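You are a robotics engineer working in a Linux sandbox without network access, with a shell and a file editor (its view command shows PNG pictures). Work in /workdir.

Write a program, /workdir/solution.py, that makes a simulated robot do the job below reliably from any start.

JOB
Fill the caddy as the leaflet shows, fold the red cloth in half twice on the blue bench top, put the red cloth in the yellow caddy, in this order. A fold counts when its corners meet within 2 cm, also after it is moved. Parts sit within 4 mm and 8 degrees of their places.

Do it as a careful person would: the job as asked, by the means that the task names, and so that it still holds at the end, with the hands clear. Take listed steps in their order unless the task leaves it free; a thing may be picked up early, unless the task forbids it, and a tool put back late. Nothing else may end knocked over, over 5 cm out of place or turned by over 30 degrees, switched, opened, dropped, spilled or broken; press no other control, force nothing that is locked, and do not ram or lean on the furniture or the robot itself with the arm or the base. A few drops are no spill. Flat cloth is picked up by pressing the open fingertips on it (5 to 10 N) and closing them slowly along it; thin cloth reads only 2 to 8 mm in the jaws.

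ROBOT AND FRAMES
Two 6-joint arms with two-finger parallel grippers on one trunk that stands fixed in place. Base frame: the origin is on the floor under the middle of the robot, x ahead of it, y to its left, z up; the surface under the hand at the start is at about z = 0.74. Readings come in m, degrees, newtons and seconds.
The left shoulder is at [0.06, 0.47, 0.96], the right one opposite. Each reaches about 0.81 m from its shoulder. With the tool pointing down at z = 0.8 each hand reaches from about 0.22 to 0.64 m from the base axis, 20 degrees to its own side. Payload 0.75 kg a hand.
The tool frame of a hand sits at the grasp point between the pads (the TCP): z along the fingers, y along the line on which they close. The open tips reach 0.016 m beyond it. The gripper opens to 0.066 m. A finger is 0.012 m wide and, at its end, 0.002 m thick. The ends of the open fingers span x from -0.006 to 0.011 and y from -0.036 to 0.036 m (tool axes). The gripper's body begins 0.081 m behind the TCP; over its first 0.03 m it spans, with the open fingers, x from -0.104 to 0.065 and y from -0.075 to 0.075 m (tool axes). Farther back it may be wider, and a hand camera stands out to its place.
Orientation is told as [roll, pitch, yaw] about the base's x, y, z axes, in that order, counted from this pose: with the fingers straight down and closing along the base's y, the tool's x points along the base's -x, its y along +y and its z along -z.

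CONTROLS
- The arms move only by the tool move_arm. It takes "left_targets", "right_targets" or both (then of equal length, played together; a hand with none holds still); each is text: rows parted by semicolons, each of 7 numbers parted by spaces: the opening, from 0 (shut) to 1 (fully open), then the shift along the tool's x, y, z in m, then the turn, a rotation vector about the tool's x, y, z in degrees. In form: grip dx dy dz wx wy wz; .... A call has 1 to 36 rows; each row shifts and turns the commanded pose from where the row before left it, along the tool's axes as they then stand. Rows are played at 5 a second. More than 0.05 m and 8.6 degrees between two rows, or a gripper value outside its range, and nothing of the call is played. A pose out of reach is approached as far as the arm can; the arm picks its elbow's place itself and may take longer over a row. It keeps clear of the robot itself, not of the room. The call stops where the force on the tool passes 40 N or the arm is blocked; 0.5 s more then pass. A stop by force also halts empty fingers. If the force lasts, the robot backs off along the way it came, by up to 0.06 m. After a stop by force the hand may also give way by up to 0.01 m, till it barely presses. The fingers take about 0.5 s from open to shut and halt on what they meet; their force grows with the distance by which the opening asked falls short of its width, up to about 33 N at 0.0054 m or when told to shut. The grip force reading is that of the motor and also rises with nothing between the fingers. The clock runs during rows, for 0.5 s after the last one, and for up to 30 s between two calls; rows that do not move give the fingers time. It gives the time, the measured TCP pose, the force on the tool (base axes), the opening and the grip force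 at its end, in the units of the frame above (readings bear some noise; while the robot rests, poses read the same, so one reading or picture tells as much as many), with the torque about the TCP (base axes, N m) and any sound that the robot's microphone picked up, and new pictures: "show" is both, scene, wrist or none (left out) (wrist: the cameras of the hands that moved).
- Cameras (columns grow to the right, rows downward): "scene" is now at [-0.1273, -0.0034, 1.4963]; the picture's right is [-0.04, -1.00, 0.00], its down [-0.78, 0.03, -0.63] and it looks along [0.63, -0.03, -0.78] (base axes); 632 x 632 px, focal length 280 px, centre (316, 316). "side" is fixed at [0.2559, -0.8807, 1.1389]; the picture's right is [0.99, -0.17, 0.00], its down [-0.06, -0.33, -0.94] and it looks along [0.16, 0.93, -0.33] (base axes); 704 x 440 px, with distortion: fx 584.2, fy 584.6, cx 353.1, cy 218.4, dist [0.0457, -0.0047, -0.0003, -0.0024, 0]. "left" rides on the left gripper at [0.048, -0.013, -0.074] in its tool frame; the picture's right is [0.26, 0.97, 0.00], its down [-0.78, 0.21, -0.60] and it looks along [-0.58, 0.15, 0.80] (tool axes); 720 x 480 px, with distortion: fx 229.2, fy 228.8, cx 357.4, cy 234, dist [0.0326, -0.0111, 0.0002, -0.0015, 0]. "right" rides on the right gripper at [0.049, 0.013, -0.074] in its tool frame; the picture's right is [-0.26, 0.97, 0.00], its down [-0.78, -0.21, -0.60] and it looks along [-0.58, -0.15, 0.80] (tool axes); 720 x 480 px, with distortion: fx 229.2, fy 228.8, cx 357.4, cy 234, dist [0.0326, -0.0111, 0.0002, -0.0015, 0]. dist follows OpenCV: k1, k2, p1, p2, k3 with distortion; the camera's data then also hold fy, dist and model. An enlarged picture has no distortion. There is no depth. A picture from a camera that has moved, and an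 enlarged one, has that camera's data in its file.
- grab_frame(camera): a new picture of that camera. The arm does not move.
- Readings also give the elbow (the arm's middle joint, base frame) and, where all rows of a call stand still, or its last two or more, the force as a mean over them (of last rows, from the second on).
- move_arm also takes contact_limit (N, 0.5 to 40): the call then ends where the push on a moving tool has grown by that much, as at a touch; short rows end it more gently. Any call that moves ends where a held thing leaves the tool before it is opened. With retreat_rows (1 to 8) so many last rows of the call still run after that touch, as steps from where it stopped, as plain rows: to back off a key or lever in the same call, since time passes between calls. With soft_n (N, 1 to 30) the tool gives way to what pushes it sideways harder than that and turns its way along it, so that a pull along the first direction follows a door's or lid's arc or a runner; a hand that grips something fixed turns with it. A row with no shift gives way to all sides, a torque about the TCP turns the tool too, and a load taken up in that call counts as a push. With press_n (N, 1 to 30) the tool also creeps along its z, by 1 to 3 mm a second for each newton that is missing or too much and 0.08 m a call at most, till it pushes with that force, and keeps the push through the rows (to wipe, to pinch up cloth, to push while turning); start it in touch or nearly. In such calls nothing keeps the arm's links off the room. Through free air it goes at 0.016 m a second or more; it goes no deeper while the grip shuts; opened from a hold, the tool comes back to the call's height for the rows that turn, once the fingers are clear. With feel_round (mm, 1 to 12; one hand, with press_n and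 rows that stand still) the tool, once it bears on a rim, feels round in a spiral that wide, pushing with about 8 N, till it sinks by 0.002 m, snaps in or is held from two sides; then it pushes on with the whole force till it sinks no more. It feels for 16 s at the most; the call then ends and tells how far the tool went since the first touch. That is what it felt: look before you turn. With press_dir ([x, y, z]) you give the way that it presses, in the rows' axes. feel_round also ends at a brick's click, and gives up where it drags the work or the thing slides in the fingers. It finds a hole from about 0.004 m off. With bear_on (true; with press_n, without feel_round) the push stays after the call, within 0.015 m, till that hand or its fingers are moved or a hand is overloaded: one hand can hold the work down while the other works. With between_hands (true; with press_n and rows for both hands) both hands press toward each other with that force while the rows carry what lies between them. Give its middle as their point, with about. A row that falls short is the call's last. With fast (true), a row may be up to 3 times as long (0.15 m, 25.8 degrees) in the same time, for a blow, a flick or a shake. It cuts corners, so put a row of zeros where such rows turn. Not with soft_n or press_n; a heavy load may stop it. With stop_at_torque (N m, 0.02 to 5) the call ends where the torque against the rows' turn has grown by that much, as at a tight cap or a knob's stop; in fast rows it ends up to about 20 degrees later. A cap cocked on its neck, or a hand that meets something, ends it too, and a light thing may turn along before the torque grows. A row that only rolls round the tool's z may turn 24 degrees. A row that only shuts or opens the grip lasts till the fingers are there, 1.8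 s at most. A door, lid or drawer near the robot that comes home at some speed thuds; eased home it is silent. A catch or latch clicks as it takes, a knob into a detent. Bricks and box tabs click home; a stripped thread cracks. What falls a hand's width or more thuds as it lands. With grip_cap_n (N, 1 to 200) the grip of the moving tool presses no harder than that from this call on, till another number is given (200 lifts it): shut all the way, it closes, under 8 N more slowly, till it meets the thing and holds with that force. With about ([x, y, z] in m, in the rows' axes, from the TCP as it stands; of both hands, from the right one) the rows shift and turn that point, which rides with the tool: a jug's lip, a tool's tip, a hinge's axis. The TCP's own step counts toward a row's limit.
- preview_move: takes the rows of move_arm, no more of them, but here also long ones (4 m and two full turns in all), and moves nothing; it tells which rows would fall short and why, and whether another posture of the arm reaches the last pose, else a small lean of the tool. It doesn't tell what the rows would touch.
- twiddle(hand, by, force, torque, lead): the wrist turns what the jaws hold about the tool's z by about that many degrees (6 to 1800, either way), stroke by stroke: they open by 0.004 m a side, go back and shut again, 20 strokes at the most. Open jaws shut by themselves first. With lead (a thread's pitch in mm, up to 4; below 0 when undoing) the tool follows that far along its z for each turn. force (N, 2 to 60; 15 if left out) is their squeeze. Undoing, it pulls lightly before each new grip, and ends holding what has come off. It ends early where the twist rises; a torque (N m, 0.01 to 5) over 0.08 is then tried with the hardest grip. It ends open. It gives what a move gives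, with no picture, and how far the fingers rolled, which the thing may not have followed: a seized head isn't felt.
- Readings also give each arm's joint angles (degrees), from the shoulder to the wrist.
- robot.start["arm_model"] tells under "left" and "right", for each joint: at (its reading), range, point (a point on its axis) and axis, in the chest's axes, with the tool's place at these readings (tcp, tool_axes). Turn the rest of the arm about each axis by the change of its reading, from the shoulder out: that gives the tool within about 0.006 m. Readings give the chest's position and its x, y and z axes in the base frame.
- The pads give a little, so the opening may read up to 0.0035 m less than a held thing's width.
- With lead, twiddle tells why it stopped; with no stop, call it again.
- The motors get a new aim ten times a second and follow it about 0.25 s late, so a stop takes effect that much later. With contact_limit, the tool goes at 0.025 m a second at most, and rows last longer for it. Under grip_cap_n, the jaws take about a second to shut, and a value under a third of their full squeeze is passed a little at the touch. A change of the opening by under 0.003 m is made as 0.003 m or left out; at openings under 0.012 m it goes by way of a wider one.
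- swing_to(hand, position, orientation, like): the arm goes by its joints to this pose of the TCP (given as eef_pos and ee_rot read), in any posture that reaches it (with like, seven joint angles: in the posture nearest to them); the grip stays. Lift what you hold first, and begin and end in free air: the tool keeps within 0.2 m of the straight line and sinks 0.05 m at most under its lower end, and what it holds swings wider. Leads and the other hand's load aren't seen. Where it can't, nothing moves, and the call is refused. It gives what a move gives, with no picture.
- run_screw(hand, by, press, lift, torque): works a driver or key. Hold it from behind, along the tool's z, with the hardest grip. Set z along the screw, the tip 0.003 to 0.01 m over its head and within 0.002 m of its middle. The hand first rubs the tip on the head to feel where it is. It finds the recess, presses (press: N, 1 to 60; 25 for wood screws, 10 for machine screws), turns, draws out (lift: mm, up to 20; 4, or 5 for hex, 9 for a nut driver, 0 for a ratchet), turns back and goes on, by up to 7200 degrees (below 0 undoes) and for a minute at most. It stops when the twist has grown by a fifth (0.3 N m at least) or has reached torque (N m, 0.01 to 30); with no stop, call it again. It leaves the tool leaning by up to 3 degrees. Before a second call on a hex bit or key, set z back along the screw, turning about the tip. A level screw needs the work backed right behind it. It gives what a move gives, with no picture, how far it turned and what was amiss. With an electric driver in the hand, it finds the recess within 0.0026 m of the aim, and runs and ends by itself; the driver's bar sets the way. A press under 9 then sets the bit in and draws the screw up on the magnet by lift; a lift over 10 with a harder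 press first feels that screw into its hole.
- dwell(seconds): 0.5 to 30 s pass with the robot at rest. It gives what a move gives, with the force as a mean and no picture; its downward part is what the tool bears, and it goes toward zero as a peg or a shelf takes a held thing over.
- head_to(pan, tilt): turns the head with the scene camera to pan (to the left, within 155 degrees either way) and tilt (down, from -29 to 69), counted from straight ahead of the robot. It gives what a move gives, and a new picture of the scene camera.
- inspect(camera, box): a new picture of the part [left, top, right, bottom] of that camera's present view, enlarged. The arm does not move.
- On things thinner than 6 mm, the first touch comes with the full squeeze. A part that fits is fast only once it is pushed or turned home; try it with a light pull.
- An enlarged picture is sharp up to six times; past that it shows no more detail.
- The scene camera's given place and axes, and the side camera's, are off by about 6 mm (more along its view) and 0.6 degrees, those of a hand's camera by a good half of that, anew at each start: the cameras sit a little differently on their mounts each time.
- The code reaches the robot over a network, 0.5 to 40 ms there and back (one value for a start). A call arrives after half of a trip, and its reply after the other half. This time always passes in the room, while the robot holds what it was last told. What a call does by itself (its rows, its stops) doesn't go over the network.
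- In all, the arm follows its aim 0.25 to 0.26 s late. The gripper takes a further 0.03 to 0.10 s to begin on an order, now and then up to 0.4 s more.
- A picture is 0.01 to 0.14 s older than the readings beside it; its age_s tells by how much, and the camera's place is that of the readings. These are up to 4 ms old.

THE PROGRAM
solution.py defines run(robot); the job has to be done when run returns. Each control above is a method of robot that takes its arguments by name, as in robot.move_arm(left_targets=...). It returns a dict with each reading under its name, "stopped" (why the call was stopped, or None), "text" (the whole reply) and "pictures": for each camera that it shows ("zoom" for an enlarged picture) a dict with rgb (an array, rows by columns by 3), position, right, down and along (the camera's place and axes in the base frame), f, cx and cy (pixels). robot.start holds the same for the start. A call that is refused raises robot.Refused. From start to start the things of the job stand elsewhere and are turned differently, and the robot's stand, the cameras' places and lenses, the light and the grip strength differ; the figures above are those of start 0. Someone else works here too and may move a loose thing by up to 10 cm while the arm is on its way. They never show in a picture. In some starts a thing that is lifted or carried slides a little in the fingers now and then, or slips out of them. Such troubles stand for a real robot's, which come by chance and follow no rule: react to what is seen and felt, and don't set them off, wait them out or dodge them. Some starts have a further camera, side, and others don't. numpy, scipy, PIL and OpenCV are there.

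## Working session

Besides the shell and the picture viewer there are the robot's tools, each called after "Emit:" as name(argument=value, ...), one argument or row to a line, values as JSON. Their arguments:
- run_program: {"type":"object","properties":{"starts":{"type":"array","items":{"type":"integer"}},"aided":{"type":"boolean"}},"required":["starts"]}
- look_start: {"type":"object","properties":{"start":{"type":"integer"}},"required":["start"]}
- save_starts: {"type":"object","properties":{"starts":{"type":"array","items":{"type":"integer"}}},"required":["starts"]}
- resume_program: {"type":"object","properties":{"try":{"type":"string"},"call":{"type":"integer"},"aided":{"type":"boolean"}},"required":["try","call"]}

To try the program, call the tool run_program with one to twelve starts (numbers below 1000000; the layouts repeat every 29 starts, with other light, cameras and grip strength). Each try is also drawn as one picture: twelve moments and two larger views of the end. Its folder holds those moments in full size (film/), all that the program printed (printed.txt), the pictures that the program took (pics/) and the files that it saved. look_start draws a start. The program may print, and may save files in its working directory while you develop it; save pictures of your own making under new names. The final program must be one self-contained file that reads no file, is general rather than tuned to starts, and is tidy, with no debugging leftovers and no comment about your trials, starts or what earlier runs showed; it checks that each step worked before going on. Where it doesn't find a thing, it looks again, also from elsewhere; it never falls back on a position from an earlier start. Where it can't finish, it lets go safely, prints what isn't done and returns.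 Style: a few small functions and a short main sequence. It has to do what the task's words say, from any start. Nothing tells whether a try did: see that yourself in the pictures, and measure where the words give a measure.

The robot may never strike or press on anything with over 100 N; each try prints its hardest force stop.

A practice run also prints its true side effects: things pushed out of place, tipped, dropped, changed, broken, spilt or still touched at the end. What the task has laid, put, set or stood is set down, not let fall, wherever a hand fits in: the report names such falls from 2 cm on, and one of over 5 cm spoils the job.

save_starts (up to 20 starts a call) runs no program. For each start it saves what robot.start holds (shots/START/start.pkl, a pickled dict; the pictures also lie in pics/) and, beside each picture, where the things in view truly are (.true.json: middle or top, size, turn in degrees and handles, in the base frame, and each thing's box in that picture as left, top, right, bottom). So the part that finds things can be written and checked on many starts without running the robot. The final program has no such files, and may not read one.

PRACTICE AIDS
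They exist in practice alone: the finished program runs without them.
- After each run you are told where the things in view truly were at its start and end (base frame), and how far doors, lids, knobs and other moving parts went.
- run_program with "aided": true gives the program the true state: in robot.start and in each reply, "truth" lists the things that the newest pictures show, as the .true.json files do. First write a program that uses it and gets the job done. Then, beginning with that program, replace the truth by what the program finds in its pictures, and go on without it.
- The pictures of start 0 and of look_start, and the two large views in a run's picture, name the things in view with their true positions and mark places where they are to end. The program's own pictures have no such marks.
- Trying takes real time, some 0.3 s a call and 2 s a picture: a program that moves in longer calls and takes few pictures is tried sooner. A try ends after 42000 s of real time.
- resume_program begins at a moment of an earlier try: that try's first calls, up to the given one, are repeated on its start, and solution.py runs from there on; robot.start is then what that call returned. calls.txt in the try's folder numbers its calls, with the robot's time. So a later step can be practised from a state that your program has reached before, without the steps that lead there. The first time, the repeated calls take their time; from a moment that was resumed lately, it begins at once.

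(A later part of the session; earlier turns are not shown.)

View /workdir/v/a.png

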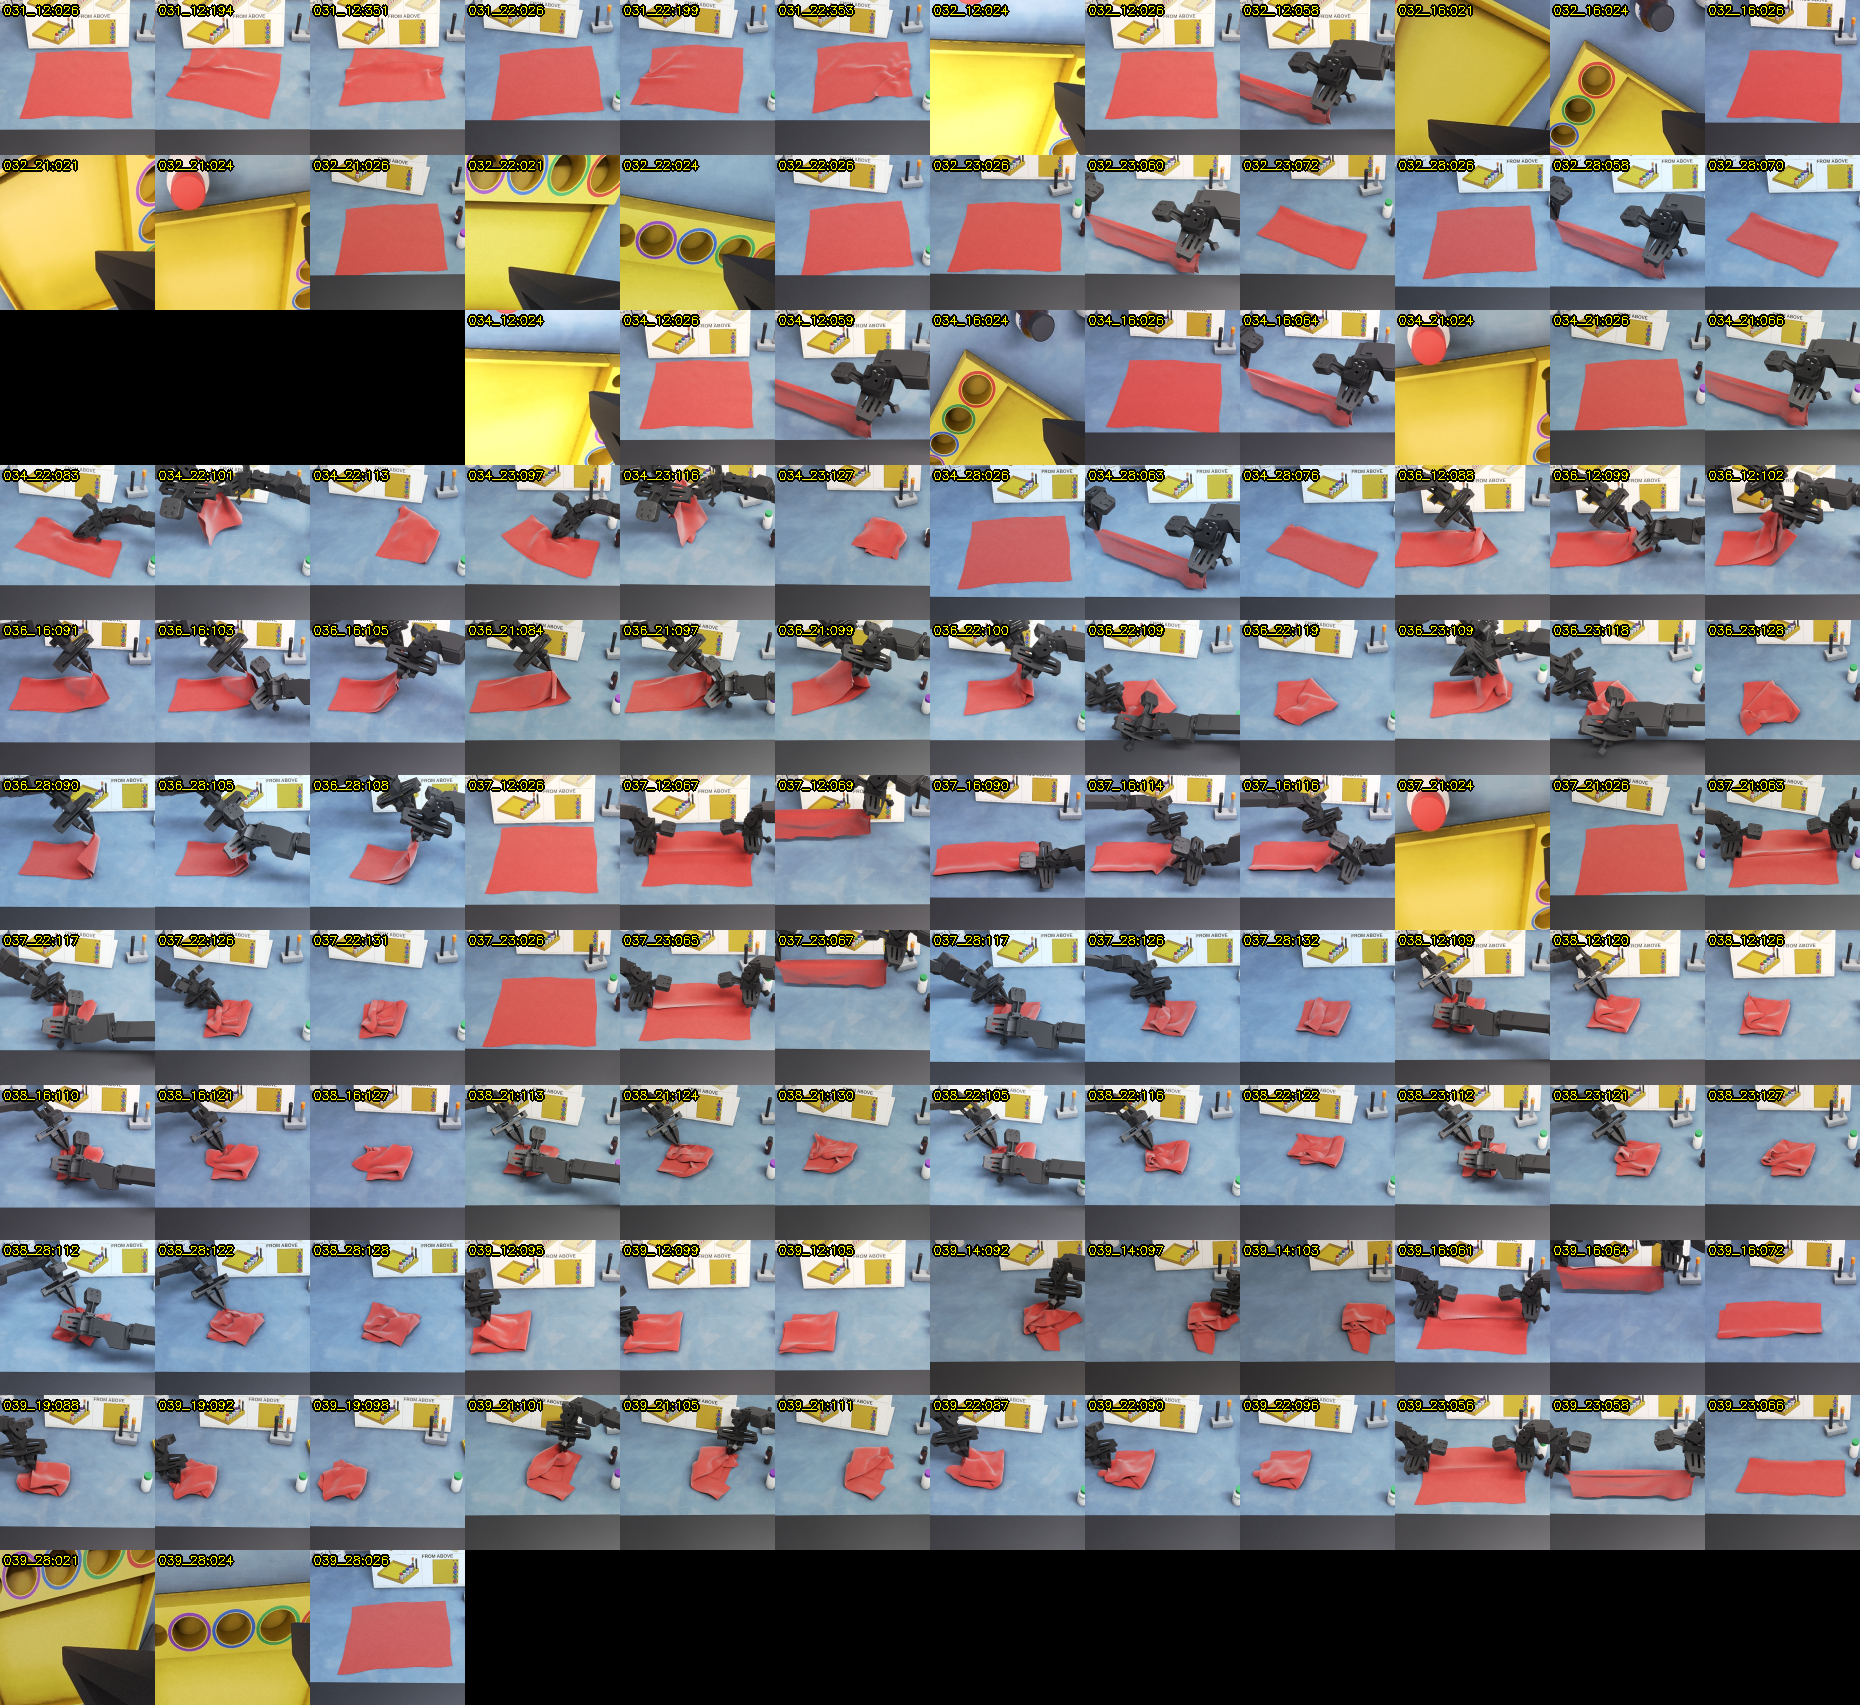

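```bash
cd /workdir && wc -l src/*.py && cat src/a_base.py src/c_arm.py
```

```text
   113 src/a_base.py
   123 src/b_item.py
   210 src/b_view.py
   359 src/c_arm.py
   286 src/d_fill.py
    24 src/e1.py
    11 src/e10.py
     6 src/e11.py
    12 src/e12.py
     7 src/e13.py
    14 src/e14.py
    15 src/e15.py
    23 src/e16.py
     5 src/e17.py
     5 src/e18.py
    35 src/e19.py
    23 src/e2.py
    23 src/e20.py
     6 src/e21.py
     6 src/e22.py
     6 src/e23.py
     6 src/e24.py
    29 src/e3.py
    22 src/e4.py
    41 src/e5.py
    40 src/e6.py
    16 src/e7.py
    20 src/e8.py
    32 src/e9.py
   100 src/e_haul.py
   266 src/f_fold.py
     7 src/g1.py
    29 src/p_cloth.py
    52 src/q_cloth.py
     4 src/r1.py
     4 src/r2.py
     6 src/r3.py
     5 src/r4.py
    40 src/s_cloth.py
   117 src/t_cloth.py
    43 src/u_cloth.py
    31 src/v_cloth.py
    73 src/vis0.py
    82 src/w_cloth.py
   162 src/x_cloth.py
    62 src/x_dev.py
    29 src/x_dev2.py
    63 src/xlib.py
    53 src/y_cloth.py
    54 src/z_cloth.py
  2800 total
"""Fill the sampling caddy, fold the cloth twice and lay it in the caddy.

Poses are 4 x 4 matrices in the base frame; lengths are in metres.
"""
import collections
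import contextlib
import itertools
import re

import cv2
import numpy as np
from scipy.spatial.transform import Rotation

inv, norm, rad = np.linalg.inv, np.linalg.norm, np.radians
UP = np.array([0.0, 0.0, 1.0])
DOWN = np.diag([-1.0, 1.0, -1.0])   # the tool's axes with the fingers straight down
TIP = np.array([[1, 0, 0, 0.0025], [0, 1, 0, 0], [0, 0, 1, 0.016], [0, 0, 0, 1]])   # between the fingertips
BENCH = 0.74
RIM = 0.034                         # height of the caddy's block of holes
WALL = 0.0255                       # height of the caddy's walls
FLOOR = 0.005                       # height of the caddy's floor
HOLES = {                           # x, y and radius in the caddy's frame, as the leaflet shows
    "red": (0.1, -0.099, 0.0185), "green": (0.1, -0.052, 0.0185),
    "blue": (0.1, -0.005, 0.0185), "purple": (0.1, 0.042, 0.0185),
    "spirit": (0.1, 0.079, 0.0134), "thermometer": (0.0825, 0.109, 0.0077),
    "marker": (0.1175, 0.109, 0.0077)}


class Trouble(Exception):
    """A step did not work."""


# ---------------------------------------------------------------- geometry

def turn(vector):
    return Rotation.from_rotvec(vector).as_matrix()


def frame(axes=np.eye(3), origin=(0, 0, 0)):
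    pose = np.eye(4)
    pose[:3, :3], pose[:3, 3] = axes, origin
    return pose


def nudge(step):
    """The pose of a shift and a rotation vector."""
    return frame(turn(step[3:6]), step[:3])


def twist(pose):
    return np.r_[pose[:3, 3], Rotation.from_matrix(pose[:3, :3]).as_rotvec()]


def apply(pose, points):
    return np.asarray(points) @ pose[:3, :3].T + pose[:3, 3]


def apply_each(poses, edges):
    return np.einsum("kij,snj->skni", poses[:, :3, :3], edges) + poses[:, None, :3, 3]


def shifted(pose, by):
    return frame(pose[:3, :3], pose[:3, 3] + by)


def gap(start, goal):
    """Shift and rotation vector from one pose to another, in base axes."""
    return np.r_[(goal - start)[:3, 3], twist(goal @ inv(start))[3:]]


def blend(start, goal, share):
    step = gap(start, goal) * share
    return frame(turn(step[3:]) @ start[:3, :3], start[:3, 3] + step[:3])


def unit(vector):
    return vector / (norm(vector, axis=-1, keepdims=True) + 1e-12)


def heading(vector):
    return np.arctan2(vector[1], vector[0])


def along(angle):
    return np.array([np.cos(angle), np.sin(angle), 0.0])


def tool_pose(point, yaw, tilt=0.0):
    """The fingers lean from straight down toward `yaw` and close level, across it."""
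    return frame(turn(UP * yaw) @ turn([0, -tilt, 0]) @ DOWN, point)


def tip_pose(point, yaw, tilt=0.0, roll=0.0):
    """The same with the fingertips at the point, and rolled about the level line along `yaw`."""
    return frame(turn(along(yaw) * roll) @ tool_pose(point, yaw, tilt)[:3, :3], point) @ inv(TIP)


def leaned(pose, spin):
    """A tool's pose turned about its fingertips."""
    tips = pose @ TIP
    return frame(turn(spin) @ tips[:3, :3], tips[:3, 3]) @ inv(TIP)


def on_bench(point, yaw=0.0):
    return frame(turn(UP * yaw), (point[0], point[1], BENCH))


def slopes(function, at):
    """The value of a function and its Jacobian."""
    value = function(at)
    return value, np.stack([(function(at + 1e-5 * e) - value) / 1e-5 for e in np.eye(len(at))], 1)


# ---------------------------------------------------------------- the arms

JOINTS = [0, 1, 3, 4, 5, 6]
STRETCH = 0.588                     # the wrist's greatest working distance from the shoulder
STIFFNESS = np.array([43, 150, 130, 10, 37, 10])   # of the joints, N m per radian
WRIST = 0.2                         # from the wrist to the TCP


class Arm:
    """One arm. It learns how the true hand differs from the readings and makes up for friction."""

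    def __init__(self, cell, side):
        self.cell, self.side = cell, side
        model, chest = cell.reply["arm_model"][side], np.array(cell.reply["chest position"])
        self.pivots = np.array(model["point"])[JOINTS] + chest
        self.axes = unit(np.array(model["axis"])[JOINTS])
        self.zero = rad(model["at"])[JOINTS]
        self.limits = rad(model["range"])[JOINTS]
        self.rest = frame(Rotation.from_matrix(np.transpose(model["tool_axes"])).as_matrix(), model["tcp"] + chest)
        self.shoulder = self.pivots[1]
        self.aim = self.read()
        self.mount = inv(self.aim) @ View(cell.reply["pictures"][side]).told
        # Errors: six joint offsets, the camera's mount, and the arm's place in the scene camera's frame.
        self.errors = np.zeros(16)
        self.doubt = np.diag(np.square([0.01, 0.012, 0.02, 0.04, 0.03, 0.04, 0.003, 0.003, 0.004,
                                        0.006, 0.006, 0.006, 0.008, 0.008, 0.002, 0.01]))
        self.leaning = np.zeros(6)  # the way each joint moved last
        self.stopped = False
        self.grip = 1.0
        self.held = None            # the pose of a held part in the tool's frame

    def reading(self, name):
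        return self.cell.reply[f"{self.side}_{name}"]

    def read(self):
        axes = Rotation.from_euler("xyz", self.reading("ee_rot"), degrees=True).as_matrix()
        return frame(axes @ DOWN, self.reading("eef_pos"))

    def chain(self, angles):
        """The tool's pose at these joint angles, and its Jacobian."""
        pose, pivots, axes = np.eye(4), [], []
        for pivot, axis, spin in zip(self.pivots, self.axes, turn(self.axes * (angles - self.zero)[:, None])):
            pivots.append(apply(pose, pivot))
            axes.append(pose[:3, :3] @ axis)
            pose = pose @ frame(spin, pivot - spin @ pivot)
        pose = pose @ self.rest
        return pose, np.c_[np.cross(axes, pose[:3, 3] - pivots), axes].T

    def solve(self, goal, angles):
        """Joint angles near the given ones that reach the goal, or come within a centimetre of it."""
        for damping in np.repeat([1e-6, 1e-3], 30):
            pose, jacobian = self.chain(angles)
            miss = gap(pose, goal)
            if norm(miss) < 2e-5:
                return angles
            step = np.linalg.solve(jacobian.T @ jacobian + damping * np.eye(6), jacobian.T @ miss)
            angles = angles + step * min(1, 0.3 / norm(step))
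        if norm(miss) > 0.01:
            raise Trouble(f"the {self.side} hand can't reach {goal[:3, 3].round(2)}")
        return angles

    def angles(self):
        return self.solve(self.read(), rad(self.reading("joint angles"))[JOINTS])

    def stand(self, errors):
        return frame(turn(UP * errors[15]), errors[12:15] + self.shoulder) @ frame(origin=-self.shoulder)

    def hand(self, angles=None, errors=None):
        """The true pose of the tool."""
        errors = self.errors if errors is None else errors
        return self.stand(errors) @ self.chain((self.angles() if angles is None else angles) + errors[:6])[0]

    def tip(self):
        return (self.hand() @ TIP)[:3, 3]

    def eye(self, angles=None, errors=None):
        """The true pose of the hand's camera."""
        return self.hand(angles, errors) @ self.mount @ nudge((self.errors if errors is None else errors)[6:12])

    def motors(self, goal, near):
        """The joint readings at which the tool truly is at the goal."""
        return self.solve(inv(self.stand(self.errors)) @ goal, near + self.errors[:6]) - self.errors[:6]

    def learn(self, mismatch, noise):
        """Update the errors so that a measurement's mismatch shrinks (a Kalman step)."""
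        miss, slope = slopes(mismatch, self.errors)
        gain = self.doubt @ slope.T @ inv(slope @ self.doubt @ slope.T + noise)
        self.errors = self.errors - gain @ miss
        self.doubt = self.doubt - gain @ slope @ self.doubt + np.diag([1e-6] * 6 + [0] * 10)

    def learn_eye(self, eye, information):
        angles = self.angles()
        self.learn(lambda errors: twist(inv(eye) @ self.eye(angles, errors)),
                   inv(information + np.eye(6)) + np.diag(np.repeat([0.0008, 0.0025], 3) ** 2))

    def lag(self, angles, leaning):
        """How far the joints rest from their aims, by weight and by friction."""
        lever = norm(self.chain(angles)[0][:2, 3] - self.shoulder[:2]) - 0.05 * abs(np.sin(angles[[1, 2, 4]].sum()))
        sag = np.array([0, 2.8 * lever, 0.35, 0, 0, 0])
        return rad(sag - leaning * np.array([0.13, 0.15 + 1.8 * lever, 0.55, 0.2, 0.3, 0.25]))

    def bearing(self, point):
        return heading(point - self.shoulder)

    def stretch(self, pose):
        return norm(pose[:3, 3] - WRIST * pose[:3, 2] - self.shoulder)

    def reaches(self, pose):
        return self.stretch(pose) <= STRETCH

    def least_tilt(self, point):
        """The least lean from straight down with which the tool reaches a point (inf: it can't)."""
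        return next((tilt for tilt in rad(np.arange(0, 71, 2))
                     if self.reaches(tool_pose(point, self.bearing(point), tilt))), np.inf)

    def raised(self, pose, height):
        """A pose lifted by some height, and drawn toward the shoulder as far as the arm needs."""
        pose = shifted(pose, UP * height)
        while not self.reaches(pose):
            pose = shifted(pose, -0.005 * along(self.bearing(pose[:3, 3])))
        return pose

    def eased(self, pose):
        """A pose leaned about its fingertips as far as the arm needs to reach it."""
        axis = unit(np.cross(pose[:3, 2], pose[:3, 3] - self.shoulder))
        for angle in rad(np.arange(70)):
            if self.reaches(leaned(pose, axis * angle)):
                return leaned(pose, axis * angle)
        raise Trouble(f"the {self.side} hand can't reach {pose[:3, 3].round(2)}")

    def aims(self, path):
        """The poses to command so that the tool truly follows a path."""
        angles = self.angles()
        bias = 0 if self.stopped else angles - self.solve(self.aim, angles) - self.lag(angles, self.leaning)
        aims = []
        for pose in path:
            ahead = self.motors(pose, angles)
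            self.leaning = np.where(np.abs(ahead - angles) > rad(0.04), np.sign(ahead - angles), self.leaning)
            angles = ahead
            aims.append(self.chain(angles - self.lag(angles, self.leaning) - bias)[0])
        return aims

    def move(self, *goals, **options):
        return self.cell.move({self: goals}, **options)

    def settle(self, goal, within=0.002, tries=4):
        for _ in range(tries):
            if norm(gap(self.hand(), goal) * np.repeat([1, 0.1], 3)) < within:
                break
            self.move(goal)

    def jaws(self, *openings, **options):
        """Work the fingers, one row for each opening, while the tool stays."""
        return self.cell.play({self: [(self.aim, opening) for opening in openings]}, **options)

    def loaded(self, aim, force):
        """The aim with which the soft joints push by a further force."""
        angles = self.solve(aim, self.angles())
        return self.chain(angles + force @ self.chain(angles)[1][:3] / STIFFNESS)[0]

    def press(self, pose, newtons):
        """Bear down on a surface with the fingertips of a pose, learning its height. Gives the aim without the push."""
        for attempt in range(5):
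            self.settle(shifted(pose, UP * 0.012), 0.003)
            self.move(pose, step=0.004)
            light = self.aim
            self.cell.play({self: [(self.loaded(light, -UP * newtons * share), self.grip) for share in (0.4, 0.7, 1, 1)]})
            angles, before = self.angles(), self.hand()
            self.learn(lambda errors: ((self.hand(angles, errors) - pose) @ TIP)[2:3, 3], [[0.001 ** 2]])
            if abs(before[2, 3] - pose[2, 3]) < 0.0025:
                return light
            self.cell.play({self: [(light, self.grip)]})
        raise Trouble(f"the {self.side} hand doesn't find the bench")

    def creep(self, point, shift):
        """Shift a point of the tool by a few millimetres, without reversing the shoulder or elbow.
        Gives the shift that is due."""
        angles = self.angles()
        pose, jacobian = self.chain(angles + self.errors[:6])
        lever = jacobian[:3] + np.cross(jacobian[3:].T, pose[:3, :3] @ point).T
        step = np.linalg.solve(jacobian, [0, 0, shift[2], 0, 0, 0])
        onward = np.where(np.isin(range(6), (1, 2)) & (step * self.leaning < 0), 0, step)
        if abs(lever[2] @ onward) > 0.4 * abs(shift[2]):
            step = onward
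        step[[0, 4]] += np.linalg.solve(lever[:2, [0, 4]], (shift - lever @ step)[:2])
        before, self.leaning = self.leaning, np.where(np.abs(step) > rad(0.03), np.sign(step), self.leaning)
        slack = 0.8 * (self.lag(angles, before) - self.lag(angles, self.leaning))
        self.cell.play({self: [(self.chain(self.solve(self.aim, angles) + step + slack)[0], self.grip)]})
        return lever @ step

    def posture(self, goal):
        """The joint readings for a pose, with the elbow up and all joints within their ranges."""
        side = 1 if self.side == "left" else -1
        bearing = self.bearing(goal[:3, 3])
        spin = (bearing - heading(goal[:3, 1]) + 1.5 * np.pi) % (2 * np.pi) - np.pi
        angles = self.motors(goal, np.array([-side * bearing, 0.4, 1.3, 0, 1.2, -side * spin]))
        if np.any(np.abs(angles - self.limits.mean(1)) > np.diff(self.limits)[:, 0] / 2 - rad(4)):
            raise Trouble(f"the {self.side} arm has no posture for {goal[:3, 3].round(2)}")
        return angles

    def swing(self, goal):
        """Go through free air to a pose, by the joints; this also tells the arm's aim anew."""
        angles = self.posture(goal)
        self.leaning = np.sign(angles - self.angles())
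        aim = self.chain(angles - self.lag(angles, self.leaning))[0]
        euler = Rotation.from_matrix(aim[:3, :3] @ DOWN).as_euler("xyz", degrees=True)
        try:
            self.cell.call("swing_to", hand=self.side, position=aim[:3, 3].tolist(), orientation=euler.tolist(),
                           like=np.insert(np.degrees(angles), 2, 0).tolist())
            self.aim, self.stopped = aim, False
        except self.cell.robot.Refused:
            self.carry(goal)

    def carry(self, goal):
        """Go gently to a pose by the joints, never below the lower end."""
        start, end = self.angles(), self.posture(goal)
        count = int(np.abs(end - start).max() / rad(5)) + 2
        path = [self.hand(angles) for angles in np.linspace(start, end, count)]
        low = min(path[0][2, 3], goal[2, 3])
        self.move(*(shifted(pose, UP * max(0, low - pose[2, 3])) for pose in path[1:]))

    def park(self):
        side = 1 if self.side == "left" else -1
        aside = tool_pose((0.27, 0.62 * side, 1.08), rad(35 * side))
        if norm(gap(self.hand(), aside)[:3]) > 0.05:
            self.swing(aside)

    def look(self, points=None):
        """A picture of the hand's camera, enlarged on the points if any are given."""
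        view = self.cell.picture(self.side, self.eye(), points)
        view.pose = self.eye()
        return view

    def sight(self, points=None):
        """Measure the camera's pose on the caddy and learn from it."""
        view, caddy = self.look(points), self.cell.caddy
        if self.doubt[3:6, 3:6].trace() > 1e-3:
            spins = turn(rad(list(itertools.product(range(-8, 9), range(-8, 9), range(-6, 7, 2)))))
            seen = best_overlap(view, np.array([view.pose @ frame(s) @ inv(view.pose) @ caddy for s in spins]))
            view.pose = caddy @ inv(seen) @ view.pose
        view.pose, information, met = fit_caddy(view, caddy)
        print('calib',self.side,met.sum()) #DEV
        if met.sum() < 80:
            return None
        self.learn_eye(view.pose, information)
        return view


def short_rows(rows):
    """Each arm's list of (pose, opening), with long steps cut into those that a call allows."""
    short, aims = {arm: [] for arm in rows}, [arm.aim for arm in rows]
    for row in zip(*rows.values()):
        steps = [gap(aim, pose) for aim, (pose, _) in zip(aims, row)]
        parts = 1 + int(max(max(norm(step[:3]) / 0.049, norm(step[3:]) / rad(8.4)) for step in steps))
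        for arm, aim, (pose, opening) in zip(rows, aims, row):
            short[arm] += [(blend(aim, pose, (i + 1) / parts), opening) for i in range(parts)]
        aims = [pose for pose, _ in row]
    return short


def row_text(aim, rows):
    steps = [twist(inv(a) @ b) * np.repeat([1, 180 / np.pi], 3) for a, b in itertools.pairwise([aim, *(pose for pose, _ in rows)])]
    return ";".join(" ".join(f"{value:.5f}" for value in [opening, *step]) for step, (_, opening) in zip(steps, rows))


class Cell:
    """The robot and what it knows of the bench."""

    def __init__(self, robot):
        self.robot, self.reply = robot, robot.start
        self.lenses = {name: View(picture) for name, picture in robot.start["pictures"].items()}
        self.left, self.right = self.arms = [Arm(self, side) for side in ("left", "right")]
        self.scene_error = np.eye(4)
        self.caddy = None

    def call(self, control, **arguments):
        reply = getattr(self.robot, control)(**arguments)
        if "left_eef_pos" in reply:
            self.reply = reply
        return reply

    def picture(self, camera, pose, points):
        if points is None:
            return View(self.call("grab_frame", camera=camera)["pictures"][camera])
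        self.lenses[camera].pose = pose
        return View(self.call("inspect", camera=camera, box=self.lenses[camera].box(points))["pictures"]["zoom"])

    def scene(self, points=None):
        """A picture of the scene camera, enlarged on the points if any are given."""
        view = self.picture("scene", self.scene_error @ self.lenses["scene"].told, points)
        view.pose = self.scene_error @ view.told
        return view

    def turn_head(self, pan):
        """Turn the scene camera, which keeps the error of its mount. Gives its picture."""
        before, view = self.lenses["scene"].told, View(self.call("head_to", pan=pan, tilt=50)["pictures"]["scene"])
        self.scene_error = view.told @ inv(before) @ self.scene_error @ before @ inv(view.told)
        self.lenses["scene"], view.pose = view, self.scene_error @ view.told
        return view

    def play(self, rows, **options):
        """Command each arm's list of (pose, opening). Cloth that gathers in the fingers can end a call
        as if it had left them; then the rest is played anew."""
        for _ in range(20):
            rows = short_rows(rows)
            count = min(36, *map(len, rows.values()))
            reply = self.call("move_arm", **options,
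                              **{f"{arm.side}_targets": row_text(arm.aim, rows[arm][:count]) for arm in rows})
            stop = reply["stopped"]
            for arm in rows:
                aim, arm.grip = rows[arm][count - 1]
                arm.aim, arm.stopped = arm.read() if stop else aim, bool(stop)
            if stop and ("left the tool" not in stop or any(arm.held is not None for arm in rows)):
                raise Trouble(stop)
            done = min(int(re.search(r"\d+", stop)[0]), count) - 1 if stop else count
            rows = {arm: todo[done:] for arm, todo in rows.items()}
            if not all(rows.values()):
                return
        raise Trouble("the cloth keeps slipping")

    def move(self, goals, step=0.035, **options):
        """Take arms together along straight lines through their lists of true poses."""
        paths, starts = {arm: [] for arm in goals}, [arm.hand() for arm in goals]
        for ends in zip(*goals.values()):
            steps = [gap(a, b) for a, b in zip(starts, ends)]
            parts = 1 + int(max(max(norm(s[:3]) / step, norm(s[3:]) / rad(7)) for s in steps))
            for arm, a, b in zip(goals, starts, ends):
                paths[arm] += [blend(a, b, (i + 1) / parts) for i in range(parts)]
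            starts = ends
        return self.play({arm: [(aim, arm.grip) for aim in arm.aims(path)] for arm, path in paths.items()}, **options)


def caddy_corners(caddy, margin=0.0):
    return apply(caddy, list(itertools.product((-0.13 - margin, 0.13 + margin), (-0.124 - margin, 0.124 + margin), (0, RIM))))


def survey(cell):
    """Find the caddy, and level the scene camera on it."""
    for arm in cell.arms:
        arm.park()
    seen, met = find_caddy(cell.scene(caddy_corners(find_caddy(cell.turn_head(0))[0], 0.04)))
    cell.caddy = on_bench(seen[:3, 3], heading(seen[:, 0]))
    cell.scene_error = cell.caddy @ inv(seen) @ cell.scene_error


def calibrate(arm):
    """Look at the caddy from several postures to learn the arm's errors."""
    middle = arm.cell.caddy[:3, 3]
    bearing = arm.bearing(middle)
    distance = norm((middle - arm.shoulder)[:2])
    for height, back, swerve, spin in ((0.28, 0.1, 0, 0), (0.2, 0.06, 0.12, -50), (0.2, 0.06, -0.12, 50), (0.24, 0.2, 0, 0)):
        point = arm.shoulder + along(bearing + swerve) * min(distance - back, 0.6 - back)
        point[2] = BENCH + height
        tilt = np.clip(np.arctan2(norm((middle - point)[:2]), height) - rad(30), 0, rad(30))
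        pose = tool_pose(point, heading(middle - point), tilt) @ frame(turn(UP * rad(spin)))
        arm.swing(pose)
        arm.sight(caddy_corners(arm.cell.caddy, 0.04) if arm.doubt[3:6, 3:6].trace() < 1e-3 else None)
```

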